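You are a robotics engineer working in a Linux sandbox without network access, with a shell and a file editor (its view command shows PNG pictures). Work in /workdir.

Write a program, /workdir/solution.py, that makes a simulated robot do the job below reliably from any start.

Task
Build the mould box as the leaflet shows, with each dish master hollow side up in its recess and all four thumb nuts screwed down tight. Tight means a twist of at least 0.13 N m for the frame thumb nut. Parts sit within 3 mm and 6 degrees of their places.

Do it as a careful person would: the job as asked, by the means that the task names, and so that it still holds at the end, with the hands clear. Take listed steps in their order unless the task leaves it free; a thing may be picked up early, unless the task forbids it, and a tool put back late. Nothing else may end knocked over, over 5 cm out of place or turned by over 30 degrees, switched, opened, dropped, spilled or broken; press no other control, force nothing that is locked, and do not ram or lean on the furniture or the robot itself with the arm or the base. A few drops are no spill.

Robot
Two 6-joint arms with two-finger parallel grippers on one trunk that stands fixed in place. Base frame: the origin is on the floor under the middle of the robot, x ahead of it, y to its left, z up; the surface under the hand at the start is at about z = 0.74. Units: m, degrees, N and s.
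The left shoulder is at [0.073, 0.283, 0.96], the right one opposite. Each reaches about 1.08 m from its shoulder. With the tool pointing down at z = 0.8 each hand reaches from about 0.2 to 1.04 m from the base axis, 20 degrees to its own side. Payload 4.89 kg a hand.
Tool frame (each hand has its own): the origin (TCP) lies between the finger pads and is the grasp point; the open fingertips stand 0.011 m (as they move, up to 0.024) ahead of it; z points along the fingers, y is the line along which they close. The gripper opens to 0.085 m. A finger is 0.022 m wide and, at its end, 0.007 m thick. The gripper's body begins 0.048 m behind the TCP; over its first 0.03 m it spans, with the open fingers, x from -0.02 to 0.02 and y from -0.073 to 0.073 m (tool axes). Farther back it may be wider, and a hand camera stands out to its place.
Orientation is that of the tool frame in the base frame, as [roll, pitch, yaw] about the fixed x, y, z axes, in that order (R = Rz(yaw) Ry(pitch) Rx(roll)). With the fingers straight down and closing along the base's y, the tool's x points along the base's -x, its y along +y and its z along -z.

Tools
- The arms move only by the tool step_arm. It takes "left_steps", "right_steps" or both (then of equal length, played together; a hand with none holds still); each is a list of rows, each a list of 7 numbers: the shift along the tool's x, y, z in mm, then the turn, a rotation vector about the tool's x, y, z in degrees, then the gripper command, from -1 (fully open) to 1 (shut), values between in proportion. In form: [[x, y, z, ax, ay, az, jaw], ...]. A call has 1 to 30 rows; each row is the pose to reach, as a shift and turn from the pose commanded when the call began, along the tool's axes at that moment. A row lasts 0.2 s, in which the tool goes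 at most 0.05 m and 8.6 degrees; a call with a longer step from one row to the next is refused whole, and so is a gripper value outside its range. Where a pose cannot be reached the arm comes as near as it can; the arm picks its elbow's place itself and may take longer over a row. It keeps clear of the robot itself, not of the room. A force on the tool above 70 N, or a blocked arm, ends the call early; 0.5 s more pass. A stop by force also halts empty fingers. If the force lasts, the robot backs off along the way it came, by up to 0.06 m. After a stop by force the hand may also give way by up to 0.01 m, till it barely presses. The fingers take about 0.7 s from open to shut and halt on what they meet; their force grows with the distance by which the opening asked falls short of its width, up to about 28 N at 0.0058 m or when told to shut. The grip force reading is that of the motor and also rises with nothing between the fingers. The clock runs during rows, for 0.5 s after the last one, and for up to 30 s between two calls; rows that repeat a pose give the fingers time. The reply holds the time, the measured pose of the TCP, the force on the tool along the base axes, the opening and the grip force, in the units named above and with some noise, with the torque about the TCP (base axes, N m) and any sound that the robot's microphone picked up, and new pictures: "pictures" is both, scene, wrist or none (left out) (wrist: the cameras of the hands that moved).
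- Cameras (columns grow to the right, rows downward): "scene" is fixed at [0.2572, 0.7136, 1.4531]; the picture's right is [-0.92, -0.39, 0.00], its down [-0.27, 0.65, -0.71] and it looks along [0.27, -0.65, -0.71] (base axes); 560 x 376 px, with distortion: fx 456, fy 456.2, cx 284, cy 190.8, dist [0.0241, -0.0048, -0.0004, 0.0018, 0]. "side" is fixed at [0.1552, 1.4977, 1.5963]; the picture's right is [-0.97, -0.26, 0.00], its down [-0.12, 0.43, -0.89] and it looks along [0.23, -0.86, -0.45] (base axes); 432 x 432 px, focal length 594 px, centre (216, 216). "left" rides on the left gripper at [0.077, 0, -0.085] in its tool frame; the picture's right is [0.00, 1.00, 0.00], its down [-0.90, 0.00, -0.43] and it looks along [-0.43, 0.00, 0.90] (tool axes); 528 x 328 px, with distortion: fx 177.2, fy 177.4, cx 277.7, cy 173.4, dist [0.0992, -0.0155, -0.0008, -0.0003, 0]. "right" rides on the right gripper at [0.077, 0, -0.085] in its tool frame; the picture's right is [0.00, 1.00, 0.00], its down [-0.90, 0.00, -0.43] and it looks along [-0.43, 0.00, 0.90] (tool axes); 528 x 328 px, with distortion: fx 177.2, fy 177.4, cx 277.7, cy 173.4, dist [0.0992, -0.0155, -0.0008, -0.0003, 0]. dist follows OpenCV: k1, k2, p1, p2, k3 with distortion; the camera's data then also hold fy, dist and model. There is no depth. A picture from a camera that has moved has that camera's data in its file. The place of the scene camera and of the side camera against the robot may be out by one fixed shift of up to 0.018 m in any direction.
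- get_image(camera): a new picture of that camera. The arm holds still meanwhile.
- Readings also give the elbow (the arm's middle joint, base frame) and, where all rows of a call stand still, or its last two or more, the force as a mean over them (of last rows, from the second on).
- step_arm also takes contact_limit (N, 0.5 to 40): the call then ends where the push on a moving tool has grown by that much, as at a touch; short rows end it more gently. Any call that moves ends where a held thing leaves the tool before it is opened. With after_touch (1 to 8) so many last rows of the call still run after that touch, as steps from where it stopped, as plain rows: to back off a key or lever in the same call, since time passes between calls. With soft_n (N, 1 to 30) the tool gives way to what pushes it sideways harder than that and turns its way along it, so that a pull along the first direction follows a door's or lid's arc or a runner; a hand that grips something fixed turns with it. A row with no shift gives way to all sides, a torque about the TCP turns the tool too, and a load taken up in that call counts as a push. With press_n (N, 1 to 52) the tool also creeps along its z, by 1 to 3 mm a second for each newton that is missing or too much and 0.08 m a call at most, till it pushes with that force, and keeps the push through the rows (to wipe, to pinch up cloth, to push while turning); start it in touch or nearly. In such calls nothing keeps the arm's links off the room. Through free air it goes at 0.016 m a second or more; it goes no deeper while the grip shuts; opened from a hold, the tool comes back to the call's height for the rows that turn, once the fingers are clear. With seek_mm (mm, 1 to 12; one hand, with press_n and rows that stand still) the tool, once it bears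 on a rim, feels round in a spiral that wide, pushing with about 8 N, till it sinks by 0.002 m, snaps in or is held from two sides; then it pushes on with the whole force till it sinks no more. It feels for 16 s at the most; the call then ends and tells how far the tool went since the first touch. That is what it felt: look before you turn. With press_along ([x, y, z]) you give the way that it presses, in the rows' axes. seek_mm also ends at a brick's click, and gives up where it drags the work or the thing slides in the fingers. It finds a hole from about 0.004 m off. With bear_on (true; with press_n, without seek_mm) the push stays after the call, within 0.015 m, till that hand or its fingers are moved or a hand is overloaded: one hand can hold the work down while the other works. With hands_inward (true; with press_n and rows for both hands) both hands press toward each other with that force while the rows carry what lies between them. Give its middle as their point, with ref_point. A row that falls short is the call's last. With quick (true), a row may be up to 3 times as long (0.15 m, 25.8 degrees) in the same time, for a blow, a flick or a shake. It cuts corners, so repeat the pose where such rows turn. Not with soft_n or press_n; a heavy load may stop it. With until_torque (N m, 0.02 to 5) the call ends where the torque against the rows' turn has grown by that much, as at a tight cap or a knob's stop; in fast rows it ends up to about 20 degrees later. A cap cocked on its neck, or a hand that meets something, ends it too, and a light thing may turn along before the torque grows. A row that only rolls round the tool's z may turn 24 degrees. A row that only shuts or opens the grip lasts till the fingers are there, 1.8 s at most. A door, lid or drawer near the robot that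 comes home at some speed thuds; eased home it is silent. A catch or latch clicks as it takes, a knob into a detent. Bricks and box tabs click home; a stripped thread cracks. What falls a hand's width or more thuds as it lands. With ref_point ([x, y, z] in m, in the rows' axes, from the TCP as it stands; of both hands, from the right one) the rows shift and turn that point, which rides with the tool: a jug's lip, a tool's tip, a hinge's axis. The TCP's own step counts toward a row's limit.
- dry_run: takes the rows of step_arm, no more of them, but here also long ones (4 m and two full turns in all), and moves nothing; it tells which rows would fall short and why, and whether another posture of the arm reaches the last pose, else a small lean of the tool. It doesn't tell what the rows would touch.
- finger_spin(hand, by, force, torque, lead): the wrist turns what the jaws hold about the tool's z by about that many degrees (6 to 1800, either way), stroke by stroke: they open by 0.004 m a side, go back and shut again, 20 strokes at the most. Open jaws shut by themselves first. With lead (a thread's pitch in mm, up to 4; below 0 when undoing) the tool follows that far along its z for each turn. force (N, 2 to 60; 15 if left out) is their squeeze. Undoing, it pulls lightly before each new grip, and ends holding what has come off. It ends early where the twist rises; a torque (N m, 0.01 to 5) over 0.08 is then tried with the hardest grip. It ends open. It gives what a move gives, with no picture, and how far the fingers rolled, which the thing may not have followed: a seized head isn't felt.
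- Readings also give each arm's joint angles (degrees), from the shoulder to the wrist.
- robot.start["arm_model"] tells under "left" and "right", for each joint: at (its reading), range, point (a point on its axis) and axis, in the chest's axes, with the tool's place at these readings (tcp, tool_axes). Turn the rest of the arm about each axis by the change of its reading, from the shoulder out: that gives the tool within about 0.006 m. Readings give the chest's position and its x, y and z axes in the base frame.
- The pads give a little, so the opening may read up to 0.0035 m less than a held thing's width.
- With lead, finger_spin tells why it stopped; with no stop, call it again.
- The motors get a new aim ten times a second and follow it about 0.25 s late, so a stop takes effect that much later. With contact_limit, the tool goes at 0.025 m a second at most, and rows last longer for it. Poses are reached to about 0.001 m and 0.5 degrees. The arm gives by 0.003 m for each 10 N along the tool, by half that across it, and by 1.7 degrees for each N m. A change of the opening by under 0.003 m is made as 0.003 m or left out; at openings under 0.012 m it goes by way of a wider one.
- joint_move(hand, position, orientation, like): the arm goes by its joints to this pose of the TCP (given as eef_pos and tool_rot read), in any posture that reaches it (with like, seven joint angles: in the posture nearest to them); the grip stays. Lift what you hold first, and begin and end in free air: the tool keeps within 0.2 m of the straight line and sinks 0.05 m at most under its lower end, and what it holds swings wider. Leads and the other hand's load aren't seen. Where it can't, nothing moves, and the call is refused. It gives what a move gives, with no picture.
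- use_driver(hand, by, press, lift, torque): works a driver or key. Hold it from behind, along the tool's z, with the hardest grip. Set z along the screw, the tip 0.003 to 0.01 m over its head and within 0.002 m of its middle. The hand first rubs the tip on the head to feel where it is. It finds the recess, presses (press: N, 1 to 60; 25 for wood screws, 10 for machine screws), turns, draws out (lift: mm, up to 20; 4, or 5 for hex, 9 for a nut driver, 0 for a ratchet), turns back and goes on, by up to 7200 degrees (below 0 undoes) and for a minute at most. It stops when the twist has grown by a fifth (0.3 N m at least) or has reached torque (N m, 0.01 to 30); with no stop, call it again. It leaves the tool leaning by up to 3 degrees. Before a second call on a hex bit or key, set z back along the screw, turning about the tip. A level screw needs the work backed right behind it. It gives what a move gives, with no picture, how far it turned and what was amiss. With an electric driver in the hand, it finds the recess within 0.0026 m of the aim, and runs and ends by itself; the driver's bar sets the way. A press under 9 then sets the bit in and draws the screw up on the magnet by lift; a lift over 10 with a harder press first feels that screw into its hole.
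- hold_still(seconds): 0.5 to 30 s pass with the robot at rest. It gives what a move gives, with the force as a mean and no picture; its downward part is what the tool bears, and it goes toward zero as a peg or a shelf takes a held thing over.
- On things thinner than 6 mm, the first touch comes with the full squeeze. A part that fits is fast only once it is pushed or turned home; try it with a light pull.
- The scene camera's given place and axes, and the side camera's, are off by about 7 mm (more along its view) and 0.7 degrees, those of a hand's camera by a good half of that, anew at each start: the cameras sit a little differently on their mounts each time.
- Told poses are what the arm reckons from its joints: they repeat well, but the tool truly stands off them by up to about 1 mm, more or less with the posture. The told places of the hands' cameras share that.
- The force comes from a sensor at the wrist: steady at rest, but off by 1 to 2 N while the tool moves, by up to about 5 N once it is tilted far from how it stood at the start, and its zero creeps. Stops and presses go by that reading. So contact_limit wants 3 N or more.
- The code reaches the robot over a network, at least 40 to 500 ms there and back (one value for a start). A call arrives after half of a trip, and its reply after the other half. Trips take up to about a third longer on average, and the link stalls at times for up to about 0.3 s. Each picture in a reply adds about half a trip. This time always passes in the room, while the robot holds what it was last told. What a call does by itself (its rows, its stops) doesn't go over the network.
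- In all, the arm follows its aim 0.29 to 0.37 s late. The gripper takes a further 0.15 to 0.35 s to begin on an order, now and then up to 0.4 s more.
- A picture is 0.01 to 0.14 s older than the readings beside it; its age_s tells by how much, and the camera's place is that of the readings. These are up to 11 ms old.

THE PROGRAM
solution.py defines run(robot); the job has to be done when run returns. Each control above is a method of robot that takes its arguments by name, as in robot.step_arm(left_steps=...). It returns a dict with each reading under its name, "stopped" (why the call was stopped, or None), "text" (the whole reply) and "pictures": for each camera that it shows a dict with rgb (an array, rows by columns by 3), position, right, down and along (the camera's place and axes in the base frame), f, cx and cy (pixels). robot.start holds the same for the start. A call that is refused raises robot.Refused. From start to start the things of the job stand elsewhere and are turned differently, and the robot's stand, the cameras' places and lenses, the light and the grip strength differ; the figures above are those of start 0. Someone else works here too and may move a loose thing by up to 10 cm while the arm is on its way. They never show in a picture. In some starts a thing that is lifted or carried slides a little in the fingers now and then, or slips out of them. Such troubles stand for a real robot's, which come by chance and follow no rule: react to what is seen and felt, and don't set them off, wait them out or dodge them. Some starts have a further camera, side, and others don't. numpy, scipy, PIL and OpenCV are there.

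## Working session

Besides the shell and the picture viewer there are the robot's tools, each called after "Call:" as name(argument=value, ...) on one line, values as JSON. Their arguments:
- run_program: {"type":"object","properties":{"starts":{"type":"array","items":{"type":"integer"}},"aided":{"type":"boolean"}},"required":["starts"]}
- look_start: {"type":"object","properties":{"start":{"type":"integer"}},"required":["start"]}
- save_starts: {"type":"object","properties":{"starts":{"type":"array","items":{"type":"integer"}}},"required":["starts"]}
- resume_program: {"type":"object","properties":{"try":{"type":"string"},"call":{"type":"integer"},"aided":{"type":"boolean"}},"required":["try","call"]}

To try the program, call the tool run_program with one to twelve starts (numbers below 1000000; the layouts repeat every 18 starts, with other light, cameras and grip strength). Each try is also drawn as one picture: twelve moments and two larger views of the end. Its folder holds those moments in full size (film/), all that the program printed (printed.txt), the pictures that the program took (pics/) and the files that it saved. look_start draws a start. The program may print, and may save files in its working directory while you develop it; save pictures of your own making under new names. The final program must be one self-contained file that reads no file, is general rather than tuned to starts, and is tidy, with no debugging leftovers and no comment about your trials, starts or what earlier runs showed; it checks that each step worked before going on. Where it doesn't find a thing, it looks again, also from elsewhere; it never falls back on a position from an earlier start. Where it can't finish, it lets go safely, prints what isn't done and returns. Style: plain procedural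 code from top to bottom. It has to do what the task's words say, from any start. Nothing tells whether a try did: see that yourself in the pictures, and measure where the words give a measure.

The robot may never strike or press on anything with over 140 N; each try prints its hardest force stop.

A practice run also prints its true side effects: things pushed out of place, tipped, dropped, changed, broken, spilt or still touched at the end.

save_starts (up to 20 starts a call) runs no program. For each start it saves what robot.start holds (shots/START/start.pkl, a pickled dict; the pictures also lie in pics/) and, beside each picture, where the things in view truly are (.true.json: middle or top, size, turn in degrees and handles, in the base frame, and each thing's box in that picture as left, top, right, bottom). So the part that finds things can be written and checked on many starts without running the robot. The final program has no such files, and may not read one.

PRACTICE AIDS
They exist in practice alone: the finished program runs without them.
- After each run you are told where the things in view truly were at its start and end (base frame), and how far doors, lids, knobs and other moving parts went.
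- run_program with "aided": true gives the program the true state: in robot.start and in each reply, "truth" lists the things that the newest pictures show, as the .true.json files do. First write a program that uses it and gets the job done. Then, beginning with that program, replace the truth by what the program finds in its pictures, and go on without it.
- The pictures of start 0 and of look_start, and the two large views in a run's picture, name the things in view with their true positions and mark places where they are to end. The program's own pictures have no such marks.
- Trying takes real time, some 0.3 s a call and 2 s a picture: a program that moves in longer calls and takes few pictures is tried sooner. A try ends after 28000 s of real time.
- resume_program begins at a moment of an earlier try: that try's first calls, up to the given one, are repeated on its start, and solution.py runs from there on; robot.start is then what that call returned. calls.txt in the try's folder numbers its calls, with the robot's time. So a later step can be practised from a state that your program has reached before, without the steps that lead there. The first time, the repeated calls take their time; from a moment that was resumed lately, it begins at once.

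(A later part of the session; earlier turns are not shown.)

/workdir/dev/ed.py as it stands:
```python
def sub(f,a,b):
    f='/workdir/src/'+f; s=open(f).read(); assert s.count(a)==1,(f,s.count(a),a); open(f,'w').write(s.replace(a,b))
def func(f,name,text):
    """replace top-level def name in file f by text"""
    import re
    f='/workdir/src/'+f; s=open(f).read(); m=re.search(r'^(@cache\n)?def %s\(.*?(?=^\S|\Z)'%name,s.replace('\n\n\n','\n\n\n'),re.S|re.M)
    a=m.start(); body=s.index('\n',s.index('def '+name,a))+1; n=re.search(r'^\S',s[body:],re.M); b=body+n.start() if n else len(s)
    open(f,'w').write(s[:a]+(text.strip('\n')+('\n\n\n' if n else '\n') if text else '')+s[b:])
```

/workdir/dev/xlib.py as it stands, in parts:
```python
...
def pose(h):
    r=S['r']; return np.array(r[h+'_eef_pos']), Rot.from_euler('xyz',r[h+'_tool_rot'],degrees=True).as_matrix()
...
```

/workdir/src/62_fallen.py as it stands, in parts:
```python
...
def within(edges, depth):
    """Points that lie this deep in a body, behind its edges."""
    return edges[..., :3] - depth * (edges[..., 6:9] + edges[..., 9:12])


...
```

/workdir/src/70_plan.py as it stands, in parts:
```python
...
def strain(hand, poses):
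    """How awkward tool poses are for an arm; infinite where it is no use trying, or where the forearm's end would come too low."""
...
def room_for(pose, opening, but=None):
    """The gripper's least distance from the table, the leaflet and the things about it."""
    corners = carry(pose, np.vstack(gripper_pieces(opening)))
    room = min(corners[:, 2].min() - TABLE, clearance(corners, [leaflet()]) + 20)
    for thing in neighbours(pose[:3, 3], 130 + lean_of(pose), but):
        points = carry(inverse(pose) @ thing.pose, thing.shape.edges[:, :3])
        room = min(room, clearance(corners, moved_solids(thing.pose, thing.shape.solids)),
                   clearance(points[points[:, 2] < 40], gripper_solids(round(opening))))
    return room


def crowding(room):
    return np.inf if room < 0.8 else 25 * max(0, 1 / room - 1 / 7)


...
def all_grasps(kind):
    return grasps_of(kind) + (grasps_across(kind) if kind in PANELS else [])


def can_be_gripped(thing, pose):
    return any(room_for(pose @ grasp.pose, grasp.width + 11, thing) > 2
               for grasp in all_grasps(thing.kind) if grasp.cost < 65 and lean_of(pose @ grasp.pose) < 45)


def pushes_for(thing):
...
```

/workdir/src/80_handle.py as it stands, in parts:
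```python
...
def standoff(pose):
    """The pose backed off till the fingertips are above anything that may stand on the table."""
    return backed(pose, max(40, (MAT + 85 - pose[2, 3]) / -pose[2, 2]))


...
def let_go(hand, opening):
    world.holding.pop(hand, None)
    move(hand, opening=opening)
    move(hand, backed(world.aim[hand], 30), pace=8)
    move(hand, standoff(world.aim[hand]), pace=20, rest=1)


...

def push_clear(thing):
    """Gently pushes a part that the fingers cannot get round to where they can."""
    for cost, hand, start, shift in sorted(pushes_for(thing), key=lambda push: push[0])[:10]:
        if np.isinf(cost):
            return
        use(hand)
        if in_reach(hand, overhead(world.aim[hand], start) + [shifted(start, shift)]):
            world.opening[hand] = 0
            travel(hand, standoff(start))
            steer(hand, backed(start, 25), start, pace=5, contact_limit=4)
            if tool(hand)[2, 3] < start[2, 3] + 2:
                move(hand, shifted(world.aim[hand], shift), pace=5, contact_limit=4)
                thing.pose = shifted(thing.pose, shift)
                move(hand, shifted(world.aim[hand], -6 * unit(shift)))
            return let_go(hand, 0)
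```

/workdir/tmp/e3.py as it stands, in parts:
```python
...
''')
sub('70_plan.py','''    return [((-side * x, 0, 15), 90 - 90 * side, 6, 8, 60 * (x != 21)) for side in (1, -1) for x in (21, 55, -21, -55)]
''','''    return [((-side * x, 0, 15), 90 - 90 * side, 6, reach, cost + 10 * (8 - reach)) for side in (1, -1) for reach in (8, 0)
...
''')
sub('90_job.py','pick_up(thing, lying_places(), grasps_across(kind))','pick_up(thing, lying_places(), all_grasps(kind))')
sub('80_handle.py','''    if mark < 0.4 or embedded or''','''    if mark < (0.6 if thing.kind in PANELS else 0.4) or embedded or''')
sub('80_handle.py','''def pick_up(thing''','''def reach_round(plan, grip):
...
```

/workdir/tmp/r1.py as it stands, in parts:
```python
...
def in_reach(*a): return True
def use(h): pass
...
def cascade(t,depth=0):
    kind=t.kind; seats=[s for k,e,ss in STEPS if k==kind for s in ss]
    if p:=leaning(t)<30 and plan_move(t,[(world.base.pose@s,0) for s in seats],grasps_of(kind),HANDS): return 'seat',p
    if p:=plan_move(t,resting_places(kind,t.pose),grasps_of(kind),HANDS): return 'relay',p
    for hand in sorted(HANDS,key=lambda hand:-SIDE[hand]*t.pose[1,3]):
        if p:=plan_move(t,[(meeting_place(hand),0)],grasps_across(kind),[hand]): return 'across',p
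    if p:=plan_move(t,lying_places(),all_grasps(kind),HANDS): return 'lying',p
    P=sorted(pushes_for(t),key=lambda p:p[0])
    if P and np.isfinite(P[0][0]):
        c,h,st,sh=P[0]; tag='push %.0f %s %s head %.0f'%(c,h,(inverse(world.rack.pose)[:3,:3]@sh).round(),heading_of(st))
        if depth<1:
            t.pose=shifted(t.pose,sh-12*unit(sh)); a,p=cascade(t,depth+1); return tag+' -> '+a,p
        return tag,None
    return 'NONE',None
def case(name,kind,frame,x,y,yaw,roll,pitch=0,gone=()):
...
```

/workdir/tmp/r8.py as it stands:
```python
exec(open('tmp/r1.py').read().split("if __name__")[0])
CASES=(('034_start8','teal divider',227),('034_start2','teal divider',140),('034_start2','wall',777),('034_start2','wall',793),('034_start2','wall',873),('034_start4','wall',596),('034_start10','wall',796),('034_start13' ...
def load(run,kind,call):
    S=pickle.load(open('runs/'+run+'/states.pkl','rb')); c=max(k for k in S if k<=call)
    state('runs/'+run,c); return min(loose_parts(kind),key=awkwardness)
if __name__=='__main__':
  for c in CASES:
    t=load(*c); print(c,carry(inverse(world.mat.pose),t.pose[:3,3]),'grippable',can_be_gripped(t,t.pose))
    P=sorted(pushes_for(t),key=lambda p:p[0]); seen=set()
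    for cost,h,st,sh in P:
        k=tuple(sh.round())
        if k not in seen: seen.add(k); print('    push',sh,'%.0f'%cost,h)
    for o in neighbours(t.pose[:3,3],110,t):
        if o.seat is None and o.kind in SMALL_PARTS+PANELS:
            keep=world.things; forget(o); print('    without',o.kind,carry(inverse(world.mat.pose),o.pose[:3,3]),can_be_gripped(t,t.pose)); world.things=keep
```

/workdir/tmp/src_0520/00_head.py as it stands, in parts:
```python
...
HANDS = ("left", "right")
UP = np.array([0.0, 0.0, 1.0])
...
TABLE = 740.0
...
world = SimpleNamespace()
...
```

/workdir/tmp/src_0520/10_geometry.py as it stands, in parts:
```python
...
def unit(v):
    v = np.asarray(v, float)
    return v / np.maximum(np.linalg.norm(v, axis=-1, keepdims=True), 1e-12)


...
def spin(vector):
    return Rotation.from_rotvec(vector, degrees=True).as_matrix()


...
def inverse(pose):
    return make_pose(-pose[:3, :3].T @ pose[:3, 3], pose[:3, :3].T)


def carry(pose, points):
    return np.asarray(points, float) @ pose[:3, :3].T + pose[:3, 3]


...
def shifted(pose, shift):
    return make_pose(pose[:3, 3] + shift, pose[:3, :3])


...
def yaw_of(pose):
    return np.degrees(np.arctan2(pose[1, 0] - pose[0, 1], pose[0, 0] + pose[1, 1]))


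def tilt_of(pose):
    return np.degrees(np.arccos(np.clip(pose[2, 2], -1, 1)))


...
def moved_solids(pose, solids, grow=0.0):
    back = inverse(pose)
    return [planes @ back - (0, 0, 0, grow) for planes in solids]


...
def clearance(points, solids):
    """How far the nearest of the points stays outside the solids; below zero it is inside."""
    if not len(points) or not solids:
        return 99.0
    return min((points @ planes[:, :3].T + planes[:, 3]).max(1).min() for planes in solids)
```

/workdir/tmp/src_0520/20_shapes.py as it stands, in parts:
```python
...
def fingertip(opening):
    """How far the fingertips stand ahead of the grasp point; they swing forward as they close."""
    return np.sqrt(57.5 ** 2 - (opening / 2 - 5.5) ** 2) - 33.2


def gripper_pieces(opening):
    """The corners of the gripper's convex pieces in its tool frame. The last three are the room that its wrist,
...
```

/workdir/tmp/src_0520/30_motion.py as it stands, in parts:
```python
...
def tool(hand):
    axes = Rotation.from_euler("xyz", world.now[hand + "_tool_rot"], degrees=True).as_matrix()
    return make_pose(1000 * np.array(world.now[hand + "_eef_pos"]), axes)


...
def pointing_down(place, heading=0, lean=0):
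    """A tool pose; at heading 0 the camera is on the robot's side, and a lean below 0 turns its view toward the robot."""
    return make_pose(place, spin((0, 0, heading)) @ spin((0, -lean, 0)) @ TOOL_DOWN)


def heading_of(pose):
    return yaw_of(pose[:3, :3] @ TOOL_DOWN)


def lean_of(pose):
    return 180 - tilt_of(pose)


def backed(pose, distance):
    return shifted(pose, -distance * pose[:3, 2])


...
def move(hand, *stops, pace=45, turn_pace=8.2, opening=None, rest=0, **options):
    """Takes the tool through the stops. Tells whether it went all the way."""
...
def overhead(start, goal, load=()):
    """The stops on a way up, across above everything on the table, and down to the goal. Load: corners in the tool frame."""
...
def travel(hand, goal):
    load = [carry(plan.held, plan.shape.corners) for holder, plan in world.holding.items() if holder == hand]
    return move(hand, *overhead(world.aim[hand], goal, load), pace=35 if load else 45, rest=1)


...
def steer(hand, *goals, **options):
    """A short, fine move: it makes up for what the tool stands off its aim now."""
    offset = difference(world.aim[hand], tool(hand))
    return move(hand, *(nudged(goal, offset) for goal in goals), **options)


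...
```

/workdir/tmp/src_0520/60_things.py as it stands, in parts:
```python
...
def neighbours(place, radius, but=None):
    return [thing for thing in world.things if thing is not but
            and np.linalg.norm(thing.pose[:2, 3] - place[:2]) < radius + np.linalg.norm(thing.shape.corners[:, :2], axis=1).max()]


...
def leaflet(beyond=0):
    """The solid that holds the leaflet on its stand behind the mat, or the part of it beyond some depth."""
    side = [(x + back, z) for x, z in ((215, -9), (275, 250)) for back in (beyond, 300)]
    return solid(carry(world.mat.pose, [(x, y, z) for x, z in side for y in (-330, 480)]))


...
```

```bash
cd /workdir && rm -rf tmp/src_0650 && cp -r src tmp/src_0650 && cat dev/ed.py && grep -n "def within" -A5 src/*.py && grep -n "def clearance" -A8 src/*.py && grep -n "def pointing_down" -A8 src/*.py && grep -n "def heading_of" -A4 src/*.py; cat src/00_head.py; sed -n 1,55p src/30_motion.py
```

```text
def sub(f,a,b):
    f='/workdir/src/'+f; s=open(f).read(); assert s.count(a)==1,(f,s.count(a),a); open(f,'w').write(s.replace(a,b))
def func(f,name,text):
    """replace top-level def name in file f by text"""
    import re
    f='/workdir/src/'+f; s=open(f).read(); m=re.search(r'^(@cache\n)?def %s\(.*?(?=^\S|\Z)'%name,s.replace('\n\n\n','\n\n\n'),re.S|re.M)
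    a=m.start(); body=s.index('\n',s.index('def '+name,a))+1; n=re.search(r'^\S',s[body:],re.M); b=body+n.start() if n else len(s)
    open(f,'w').write(s[:a]+(text.strip('\n')+('\n\n\n' if n else '\n') if text else '')+s[b:])
src/62_fallen.py:22:def within(edges, depth):
src/62_fallen.py-23-    """Points that lie this deep in a body, behind its edges."""
src/62_fallen.py-24-    return edges[..., :3] - depth * (edges[..., 6:9] + edges[..., 9:12])
src/62_fallen.py-25-
src/62_fallen.py-26-
src/62_fallen.py-27-def evidence(views, edges):
src/10_geometry.py:143:def clearance(points, solids):
src/10_geometry.py-144-    """How far the nearest of the points stays outside the solids; below zero it is inside."""
src/10_geometry.py-145-    if not len(points) or not solids:
src/10_geometry.py-146-        return 99.0
src/10_geometry.py-147-    return min((points @ planes[:, :3].T + planes[:, 3]).max(1).min() for planes in solids)
src/30_motion.py:27:def pointing_down(place, heading=0, lean=0):
src/30_motion.py-28-    """A tool pose; at heading 0 the camera is on the robot's side, and a lean below 0 turns its view toward the robot."""
src/30_motion.py-29-    return make_pose(place, spin((0, 0, heading)) @ spin((0, -lean, 0)) @ TOOL_DOWN)
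src/30_motion.py-30-
src/30_motion.py-31-
src/30_motion.py-32-def heading_of(pose):
src/30_motion.py-33-    return yaw_of(pose[:3, :3] @ TOOL_DOWN)
src/30_motion.py-34-
src/30_motion.py-35-
src/30_motion.py:32:def heading_of(pose):
src/30_motion.py-33-    return yaw_of(pose[:3, :3] @ TOOL_DOWN)
src/30_motion.py-34-
src/30_motion.py-35-
src/30_motion.py-36-def lean_of(pose):
"""Builds the mould box as its leaflet shows: dishes, dividers, corner posts, walls, top frame, thumb nuts."""
import heapq
from contextlib import suppress
from functools import cache
from itertools import permutations, product
from types import SimpleNamespace

import cv2
import numpy as np
from scipy import ndimage
from scipy.spatial import ConvexHull, cKDTree
from scipy.spatial.transform import Rotation

HANDS = ("left", "right")
UP = np.array([0.0, 0.0, 1.0])
TOOL_DOWN = np.diag([-1.0, 1.0, -1.0])
OPEN = 85.0
TABLE = 740.0
MAT = TABLE + 9
BASE_TOP = MAT + 22
ABOVE_ALL = BASE_TOP + 88
NEAREST = 340.0
BERTH = 160.0
LEVEL = (8, 8, 0.3, 0.05, 0.05, 2)

world = SimpleNamespace()


class Trouble(Exception):
    """A step has not worked."""


MISHAPS = (Trouble, ValueError, cv2.error)




# ---------------------------------------------------------------- moving the arms

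def command(control, **arguments):
    try:
        reply = getattr(world.robot, control)(**arguments)
    except world.robot.Refused as refusal:
        raise Trouble(f"the robot refuses: {refusal}") from refusal
    world.now.update(reply)
    return reply


def tool(hand):
    axes = Rotation.from_euler("xyz", world.now[hand + "_tool_rot"], degrees=True).as_matrix()
    return make_pose(1000 * np.array(world.now[hand + "_eef_pos"]), axes)


def opening_of(hand):
    return 1000 * world.now[hand + "_gripper_width"]


def force_on(hand):
    return np.array(world.now[hand + "_ft_force"])


def pointing_down(place, heading=0, lean=0):
    """A tool pose; at heading 0 the camera is on the robot's side, and a lean below 0 turns its view toward the robot."""
    return make_pose(place, spin((0, 0, heading)) @ spin((0, -lean, 0)) @ TOOL_DOWN)


def heading_of(pose):
    return yaw_of(pose[:3, :3] @ TOOL_DOWN)


def lean_of(pose):
    return 180 - tilt_of(pose)


def backed(pose, distance):
    return shifted(pose, -distance * pose[:3, 2])


def rows_along(start, stops, pace, turn_pace):
    """Poses from start through the stops, a row apart. The wrist never turns through its back side."""
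    poses = []
    for stop in stops:
        turn = heading_of(stop) - heading_of(start)
        swing = difference(stop, make_pose(start[:3, 3], spin((0, 0, turn)) @ start[:3, :3]))
        count = max(1, int(np.ceil(max(np.linalg.norm(swing[:3]) / pace, (abs(turn) + np.linalg.norm(swing[3:])) / turn_pace))))
        for part in np.arange(1, count + 1) / count:
            axes = spin((0, 0, turn * (part - 1))) @ spin(swing[3:] * part) @ spin((0, 0, turn)) @ start[:3, :3]
            poses.append(make_pose(start[:3, 3] + swing[:3] * part, axes))
        start = stop
    return poses
```

```bash
cd /workdir && python3 - <<'EOF'
exec(open('dev/ed.py').read())
func('70_plan.py','pushes_for','''
def drags_for(thing):
    """The ways to slide a part that lies low to where it can be gripped, with the shut fingers on top of it, the shortest first:
    (hand, tool pose on the part, shift)."""
    points, middle = carry(thing.pose, within(thing.shape.edges, 2.5)), thing.pose[:3, 3]
    others = [planes for other in neighbours(middle, 220, thing) for planes in moved_solids(other.pose, other.shape.solids)]
    starts = [backed(pointing_down(middle + 3 * UP, heading), fingertip(0)) for heading in range(-120, 121, 30)]
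    for distance, bearing in product((12, 25, 45, 70, 100), range(0, 360, 30)):
        shift = spin((0, 0, yaw_of(thing.pose) + bearing)) @ (distance, 0, 0)
        before, after = abs(carry(inverse(world.mat.pose), (middle, middle + shift)))
        steps = np.linspace(10 * unit(shift), shift, distance // 10 + 1)
        if (after[:2] > np.maximum(before[:2] + 5, (150, 400))).any() or any(clearance(points + step, others) < 0 for step in steps):
            continue
        if can_be_gripped(thing, shifted(thing.pose, shift)):
            rooms = [min(room_for(shifted(start, part * shift), 0, thing) for part in (0, 0.5, 1)) for start in starts]
            ways = [(crowding(room) + strain(hand, start), hand, start) for room, start in zip(rooms, starts) for hand in HANDS]
            cost, hand, start = min(ways, key=lambda way: way[0])
            if np.isfinite(cost):
                yield hand, start, shift + 5 * unit(shift)
''')
func('80_handle.py','push_clear','''
def drag_clear(thing):
    """Gently slides a part that the fingers cannot get round to where they can."""
    for hand, start, shift in drags_for(thing):
        use(hand)
        if in_reach(hand, overhead(world.aim[hand], start) + [shifted(start, shift)]):
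            world.opening[hand] = 0
            travel(hand, standoff(start))
            steer(hand, backed(start, 30), backed(start, -10), pace=4, contact_limit=3)
            move(hand, shifted(world.aim[hand], shift), pace=3, press_n=4)
            thing.pose, world.aim[hand] = shifted(thing.pose, shift), tool(hand)
            return let_go(hand, 0)
''')
sub('90_job.py','''    push_clear(thing)
''','''    if np.ptp(carry(thing.pose, thing.shape.corners)[:, 2]) < 45:
        drag_clear(thing)
''')
sub('70_plan.py','''    corners = carry(pose, np.vstack(gripper_pieces(opening)))
    room = min(corners[:, 2].min() - TABLE, clearance(corners, [leaflet()]) + 20)
''','''    corners = carry(pose, np.vstack(gripper_pieces(opening)))
    farthest = carry(inverse(world.mat.pose) @ but.pose, but.shape.corners)[:, 0].max() if but else 0
    room = min(corners[:, 2].min() - TABLE, clearance(corners, [leaflet(max(farthest - 190, 0))]) + 20)
''')
sub('70_plan.py','''"""The gripper's least distance from the table, the leaflet and the things about it."""''','''"""The gripper's least distance from the table, the things about it, and the leaflet, which stands behind the part to be taken."""''')
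EOF
grep -n "def yaw_of" -A4 src/10_geometry.py
python3 - <<'EOF'
s=open('/workdir/tmp/r1.py').read()
a=s.index("    P=sorted(pushes_for"); b=s.index("    return 'NONE',None")
s=s[:a]+'''    for h,st,sh in drags_for(t):
        tag='drag %s %s head %.0f'%(h,(inverse(world.rack.pose)[:3,:3]@sh).round(),heading_of(st))
        if depth<1:
            t.pose=shifted(t.pose,sh-5*unit(sh)); a,p=cascade(t,depth+1); return tag+' -> '+a,p
        return tag,None
'''+s[b:]
open('/workdir/tmp/r1.py','w').write(s)
s=open('/workdir/tmp/r8.py').read()
s=s[:s.index("    t=load(*c)")]+'''    t=load(*c); t0=time.time(); print(c,carry(inverse(world.mat.pose),t.pose[:3,3]),end=' '); tag,p=cascade(t)
    print(tag,p and '%s cost %.0f lean %.0f open %.0f grasp %s'%(p.hand,p.cost,lean_of(t.pose@p.grasp.pose),p.opening,carry(p.grasp.pose,(0,0,fingertip(p.grasp.width)))),'%.1fs'%(time.time()-t0),flush=True)
'''
open('/workdir/tmp/r8.py','w').write(s)
EOF
time python3 tmp/r8.py
```

```text
54:def yaw_of(pose):
55-    return np.degrees(np.arctan2(pose[1, 0] - pose[0, 1], pose[0, 0] + pose[1, 1]))
56-
57-
58-def tilt_of(pose):
('034_start8', 'teal divider', 227) [ -54.2 -264.3   18.4] drag right [-30.  -0.  -0.] head 0 -> across right cost 97 lean 0 open 62 grasp [35.  -1.5 -0. ] 19.7s
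('034_start2', 'teal divider', 140) [ -39.5 -305.5   34.6] NONE None 7.8s
('034_start2', 'wall', 777) [  25.8 -151.7    2.8] NONE None 22.8s
('034_start2', 'wall', 793) [  60.7 -144.     2.8] NONE None 27.6s
('034_start2', 'wall', 873) [  95.2 -137.3    3. ] drag right [ 47. -16.  -0.] head -60 -> across right cost 117 lean 0 open 57 grasp [25.   1.5 -0. ] 44.3s
('034_start4', 'wall', 596) [ 228.5 -114.2   -4.6] across right cost 103 lean 0 open 66 grasp [50.  -1.5 -0. ] 2.0s
('034_start10', 'wall', 796) [ 191.1 -235.1    0.4] across right cost 113 lean 9 open 66 grasp [-50.   0.   0.] 2.8s
('034_start13', 'teal divider', 320) [-81.2 -35.6   4.7] NONE None 8.6s
real	2m16.023s
user	2m10.174s
sys	0m5.980s
```

```bash
cd /workdir && cat > tmp/r9.py <<'EOF'
exec(open('tmp/r8.py').read().split("if __name__=='__main__':\n  for")[0])
for c in (CASES[1],CASES[2],CASES[7]):
    thing=load(*c); print(c,'yaw %.0f'%yaw_of(thing.pose),'tilt %.0f'%tilt_of(thing.pose))
    points, middle = carry(thing.pose, within(thing.shape.edges, 2.5)), thing.pose[:3, 3]
    N=neighbours(middle, 220, thing)
    print('  now',[(o.kind,round(clearance(points,moved_solids(o.pose,o.shape.solids)),1)) for o in N if clearance(points,moved_solids(o.pose,o.shape.solids))<5])
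    others = [planes for other in N for planes in moved_solids(other.pose, other.shape.solids)]
    for distance in (12,25,45,70,100):
        row=[]
        for bearing in range(0,360,30):
            shift = spin((0, 0, yaw_of(thing.pose) + bearing)) @ (distance, 0, 0)
            steps = np.linspace(10 * unit(shift), shift, distance // 10 + 1)
            cl=min(clearance(points + step, others) for step in steps)
            row.append('%5.1f%s'%(cl,' ' if cl<0 else 'G' if can_be_gripped(thing, shifted(thing.pose, shift)) else '-'))
        print('  %3d'%distance,*row)
EOF
time python3 tmp/r9.py
```

```text
('034_start2', 'teal divider', 140) yaw 90 tilt 37
  now [('rack', np.float64(2.1)), ('wall', np.float64(-0.8))]
   12  -0.8    1.5-   2.1-   2.2-   2.2-   1.5-  -0.8   -2.8   -2.9   -2.9   -2.9   -2.8 
   25  -0.9    1.5-   2.1-   2.2-   2.2-   1.5G  -0.8   -2.9   -2.9   -3.0   -2.9   -2.8 
   45  -0.9    1.5-   2.1G   2.2-   2.2G   1.5G  -0.8   -3.0   -3.0   -3.0   -3.0   -2.9 
   70  -0.9   -7.6    2.1G   2.2G   2.2G   1.5G  -0.9   -3.0   -3.0   -3.0   -3.0   -3.0 
  100  -0.9   -5.4    2.1G   2.2G   2.2G   1.5G  -0.9   -2.9   -3.0   -2.9   -3.0   -3.0 
('034_start2', 'wall', 777) yaw -168 tilt 90
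  now [('mat', np.float64(0.8)), ('base', np.float64(0.6)), ('rack', np.float64(3.8))]
   12   0.5-  -3.9   -5.4   -5.4   -3.9   -0.0    0.6-  -3.9   -4.9   -4.9   -4.9   -4.0 
   25  -1.3   -5.4   -5.4   -5.4   -3.9   -3.5    0.6-  -4.9   -4.9   -4.9   -4.9   -4.9 
   45  -3.9   -5.4   -5.4   -5.4   -5.4   -5.4    0.6-  -4.9   -4.9   -5.0   -5.0   -4.9 
   70  -5.4   -5.4   -5.4   -5.4   -5.4   -5.4    0.2-  -5.0   -5.0   -5.1   -5.1   -5.0 
  100  -5.4   -5.4   -5.4   -5.4   -5.4   -5.4    0.2-  -5.0   -5.1   -5.2   -5.1   -5.1 
('034_start13', 'teal divider', 320) yaw 95 tilt 90
  now [('mat', np.float64(2.6)), ('base', np.float64(-0.0)), ('triangular dish', np.float64(-0.9))]
   12  -0.9   -4.1   -4.6   -4.6   -4.6   -4.4   -1.0   -5.6   -7.1   -7.2   -7.1   -5.1 
   25  -1.5   -4.6   -4.6   -4.6   -4.6   -4.6   -2.1   -7.1   -7.3   -7.3   -7.3   -7.2 
   45  -1.5   -4.6   -4.6   -4.6   -6.1   -4.6   -2.3   -7.3   -7.3   -7.4   -7.4   -7.4 
   70  -6.3   -6.1   -4.6   -6.1   -6.1   -4.6   -2.5   -7.3   -7.3   -7.4   -7.4   -7.5 
  100  -6.3   -6.3   -5.0   -6.1   -6.1   -7.4   -7.3   -7.3   -7.4   -7.4   -7.5   -7.5 
real	0m16.108s
user	0m15.643s
sys	0m0.648s
```

```bash
cd /workdir && python3 - <<'EOF'
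exec(open('dev/ed.py').read())
func('70_plan.py','drags_for','''
def free_shifts(thing):
    """The shifts by which a part can slide without leaving the mat or running into anything, the shortest first."""
    points, middle = carry(thing.pose, within(thing.shape.edges, 2.5)), thing.pose[:3, 3]
    others = [planes for other in neighbours(middle, 220, thing) for planes in moved_solids(other.pose, other.shape.solids)]
    for distance, bearing in product((12, 25, 45, 70, 100), range(0, 360, 30)):
        shift = spin((0, 0, yaw_of(thing.pose) + bearing)) @ (distance, 0, 0)
        before, after = abs(carry(inverse(world.mat.pose), (middle, middle + shift))[:, :2])
        steps = np.linspace(10 * unit(shift), shift, distance // 10 + 1)
        if (after < np.maximum(before + 5, (140, 400))).all() and all(clearance(points + step, others) > -2 for step in steps):
            yield shift


def drags_for(thing):
    """The ways to slide a part with the shut fingers on top of it: (hand, tool pose on the part, shift).
    First come those after which it can be gripped, and then the others, the longest first."""
    shifts = list(free_shifts(thing))
    for shift in chain((shift for shift in shifts if can_be_gripped(thing, shifted(thing.pose, shift))), shifts[::-1]):
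        spot = thing.pose[:3, 3] + 8 * unit(shift) + 3 * UP
        starts = [backed(pointing_down(spot, heading), fingertip(0)) for heading in range(-120, 121, 30)]
        rooms = [min(room_for(shifted(start, part * shift), 0, thing) for part in (0, 0.5, 1)) for start in starts]
        ways = [(crowding(room) + strain(hand, start), hand, start) for room, start in zip(rooms, starts) for hand in HANDS]
        cost, hand, start = min(ways, key=lambda way: way[0])
        if np.isfinite(cost):
            yield hand, start, shift + 5 * unit(shift)
''')
sub('00_head.py','import permutations, product','import chain, permutations, product')
EOF
sed -i 's/if depth<1:/if depth<2:/' tmp/r1.py; time python3 tmp/r8.py
```

```text
('034_start8', 'teal divider', 227) [ -54.2 -264.3   18.4] drag right [-9. 15. -0.] head 0 -> across right cost 102 lean 0 open 56 grasp [62.  -1.5  3. ] 15.3s
('034_start2', 'teal divider', 140) [ -39.5 -305.5   34.6] drag right [-15. -26.   0.] head 0 -> relay right cost 166 lean 37 open 22 grasp [-55.   0.   7.] 8.1s
('034_start2', 'wall', 777) [  25.8 -151.7    2.8] drag right [103.  21.  -0.] head -60 -> drag right [  6. -29.   0.] head -60 -> across right cost 100 lean 0 open 66 grasp [-25.   -1.5  -0. ] 64.7s
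('034_start2', 'wall', 793) [  60.7 -144.     2.8] drag right [73. 15. -0.] head -90 -> drag right [  6. -29.   0.] head -60 -> across right cost 100 lean 0 open 66 grasp [-25.   -1.5  -0. ] 73.2s
('034_start2', 'wall', 873) [  95.2 -137.3    3. ] drag right [ 47. -16.  -0.] head -60 -> across right cost 117 lean 0 open 57 grasp [25.   1.5 -0. ] 47.5s
('034_start4', 'wall', 596) [ 228.5 -114.2   -4.6] across right cost 103 lean 0 open 66 grasp [50.  -1.5 -0. ] 2.2s
('034_start10', 'wall', 796) [ 191.1 -235.1    0.4] across right cost 113 lean 9 open 66 grasp [-50.   0.   0.] 3.0s
('034_start13', 'teal divider', 320) [-81.2 -35.6   4.7] drag left [-4. 50. -0.] head 0 -> drag left [  4. -50.   0.] head -30 -> drag left [-4. 50. -0.] head 0 None 49.7s
real	4m24.076s
user	4m11.219s
sys	0m13.009s
```

```bash
cd /workdir && python3 - <<'EOF'
exec(open('dev/ed.py').read())
func('70_plan.py','can_be_gripped','''
def can_be_gripped(thing, pose):
    return any(room_for(pose @ grasp.pose, grasp.width + 16, thing) > 2
               for grasp in all_grasps(thing.kind) if grasp.cost < 15 and lean_of(pose @ grasp.pose) < 45)
''')
s=open('dev/paneldrop.py').read()
s=s.replace('push_clear','drag_clear')
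open('dev/paneldrop.py','w').write(s)
EOF
time python3 tmp/r8.py
```

```text
('034_start8', 'teal divider', 227) [ -54.2 -264.3   18.4] drag right [-30.  -0.  -0.] head 0 -> across right cost 97 lean 0 open 62 grasp [35.  -1.5 -0. ] 15.4s
('034_start2', 'teal divider', 140) [ -39.5 -305.5   34.6] drag right [-43.  25.   0.] head 0 -> relay right cost 110 lean 37 open 22 grasp [21.  0.  7.] 5.3s
('034_start2', 'wall', 777) [  25.8 -151.7    2.8] drag right [103.  21.  -0.] head -60 -> drag right [-103.  -21.    0.] head -60 -> drag right [103.  21.  -0.] head -60 None 44.6s
('034_start2', 'wall', 793) [  60.7 -144.     2.8] drag right [73. 15. -0.] head -90 -> drag right [-103.  -21.    0.] head -60 -> drag right [103.  21.  -0.] head -90 None 47.4s
('034_start2', 'wall', 873) [  95.2 -137.3    3. ] drag right [-73. -15.   0.] head -60 -> drag right [103.  21.  -0.] head -60 -> drag right [-103.  -21.    0.] head -60 None 50.9s
('034_start4', 'wall', 596) [ 228.5 -114.2   -4.6] across right cost 103 lean 0 open 66 grasp [50.  -1.5 -0. ] 2.4s
('034_start10', 'wall', 796) [ 191.1 -235.1    0.4] across right cost 113 lean 9 open 66 grasp [-50.   0.   0.] 3.4s
('034_start13', 'teal divider', 320) [-81.2 -35.6   4.7] drag left [-4. 50. -0.] head 0 -> drag left [  4. -50.   0.] head -30 -> drag left [-4. 50. -0.] head 0 None 35.1s
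real	3m25.071s
user	3m15.215s
sys	0m9.454s
```

```bash
cd /workdir && sed -i 's/room_for(pose @ grasp.pose, grasp.width + 16, thing) > 2/room_for(pose @ grasp.pose, grasp.width + 11, thing) > 2/' src/70_plan.py && sed -i 's/for c in CASES:/for c in CASES[:5]:/' tmp/r8.py && time python3 tmp/r8.py
```

```text
('034_start8', 'teal divider', 227) [ -54.2 -264.3   18.4] drag right [-30.  -0.  -0.] head 0 -> across right cost 97 lean 0 open 62 grasp [35.  -1.5 -0. ] 16.7s
('034_start2', 'teal divider', 140) [ -39.5 -305.5   34.6] drag right [-43.  25.   0.] head 0 -> relay right cost 110 lean 37 open 22 grasp [21.  0.  7.] 5.9s
('034_start2', 'wall', 777) [  25.8 -151.7    2.8] drag right [103.  21.  -0.] head -60 -> drag right [-103.  -21.    0.] head -60 -> drag right [103.  21.  -0.] head -60 None 51.1s
('034_start2', 'wall', 793) [  60.7 -144.     2.8] drag right [73. 15. -0.] head -90 -> drag right [-103.  -21.    0.] head -60 -> drag right [103.  21.  -0.] head -90 None 54.3s
('034_start2', 'wall', 873) [  95.2 -137.3    3. ] drag right [-73. -15.   0.] head -60 -> drag right [103.  21.  -0.] head -60 -> drag right [-103.  -21.    0.] head -60 None 52.0s
real	3m0.613s
user	2m51.447s
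sys	0m8.806s
```

```bash
cd /workdir && sed -i 's/if grasp.cost < 15 and lean_of/if grasp.cost < 20 and lean_of/' src/70_plan.py && sed -i 's/for c in CASES\[:5\]:/for c in CASES[2:3]:/' tmp/r8.py && time python3 tmp/r8.py; dev/build.sh dev/log.py dev/paneldrop.py && python3 -c "import ast;ast.parse(open('solution.py').read())"
```

```text
('034_start2', 'wall', 777) [  25.8 -151.7    2.8] drag right [103.  21.  -0.] head -60 -> drag right [  6. -29.   0.] head -60 -> across right cost 100 lean 0 open 66 grasp [-25.   -1.5  -0. ] 41.8s
real	0m42.326s
user	0m40.229s
sys	0m2.156s
```

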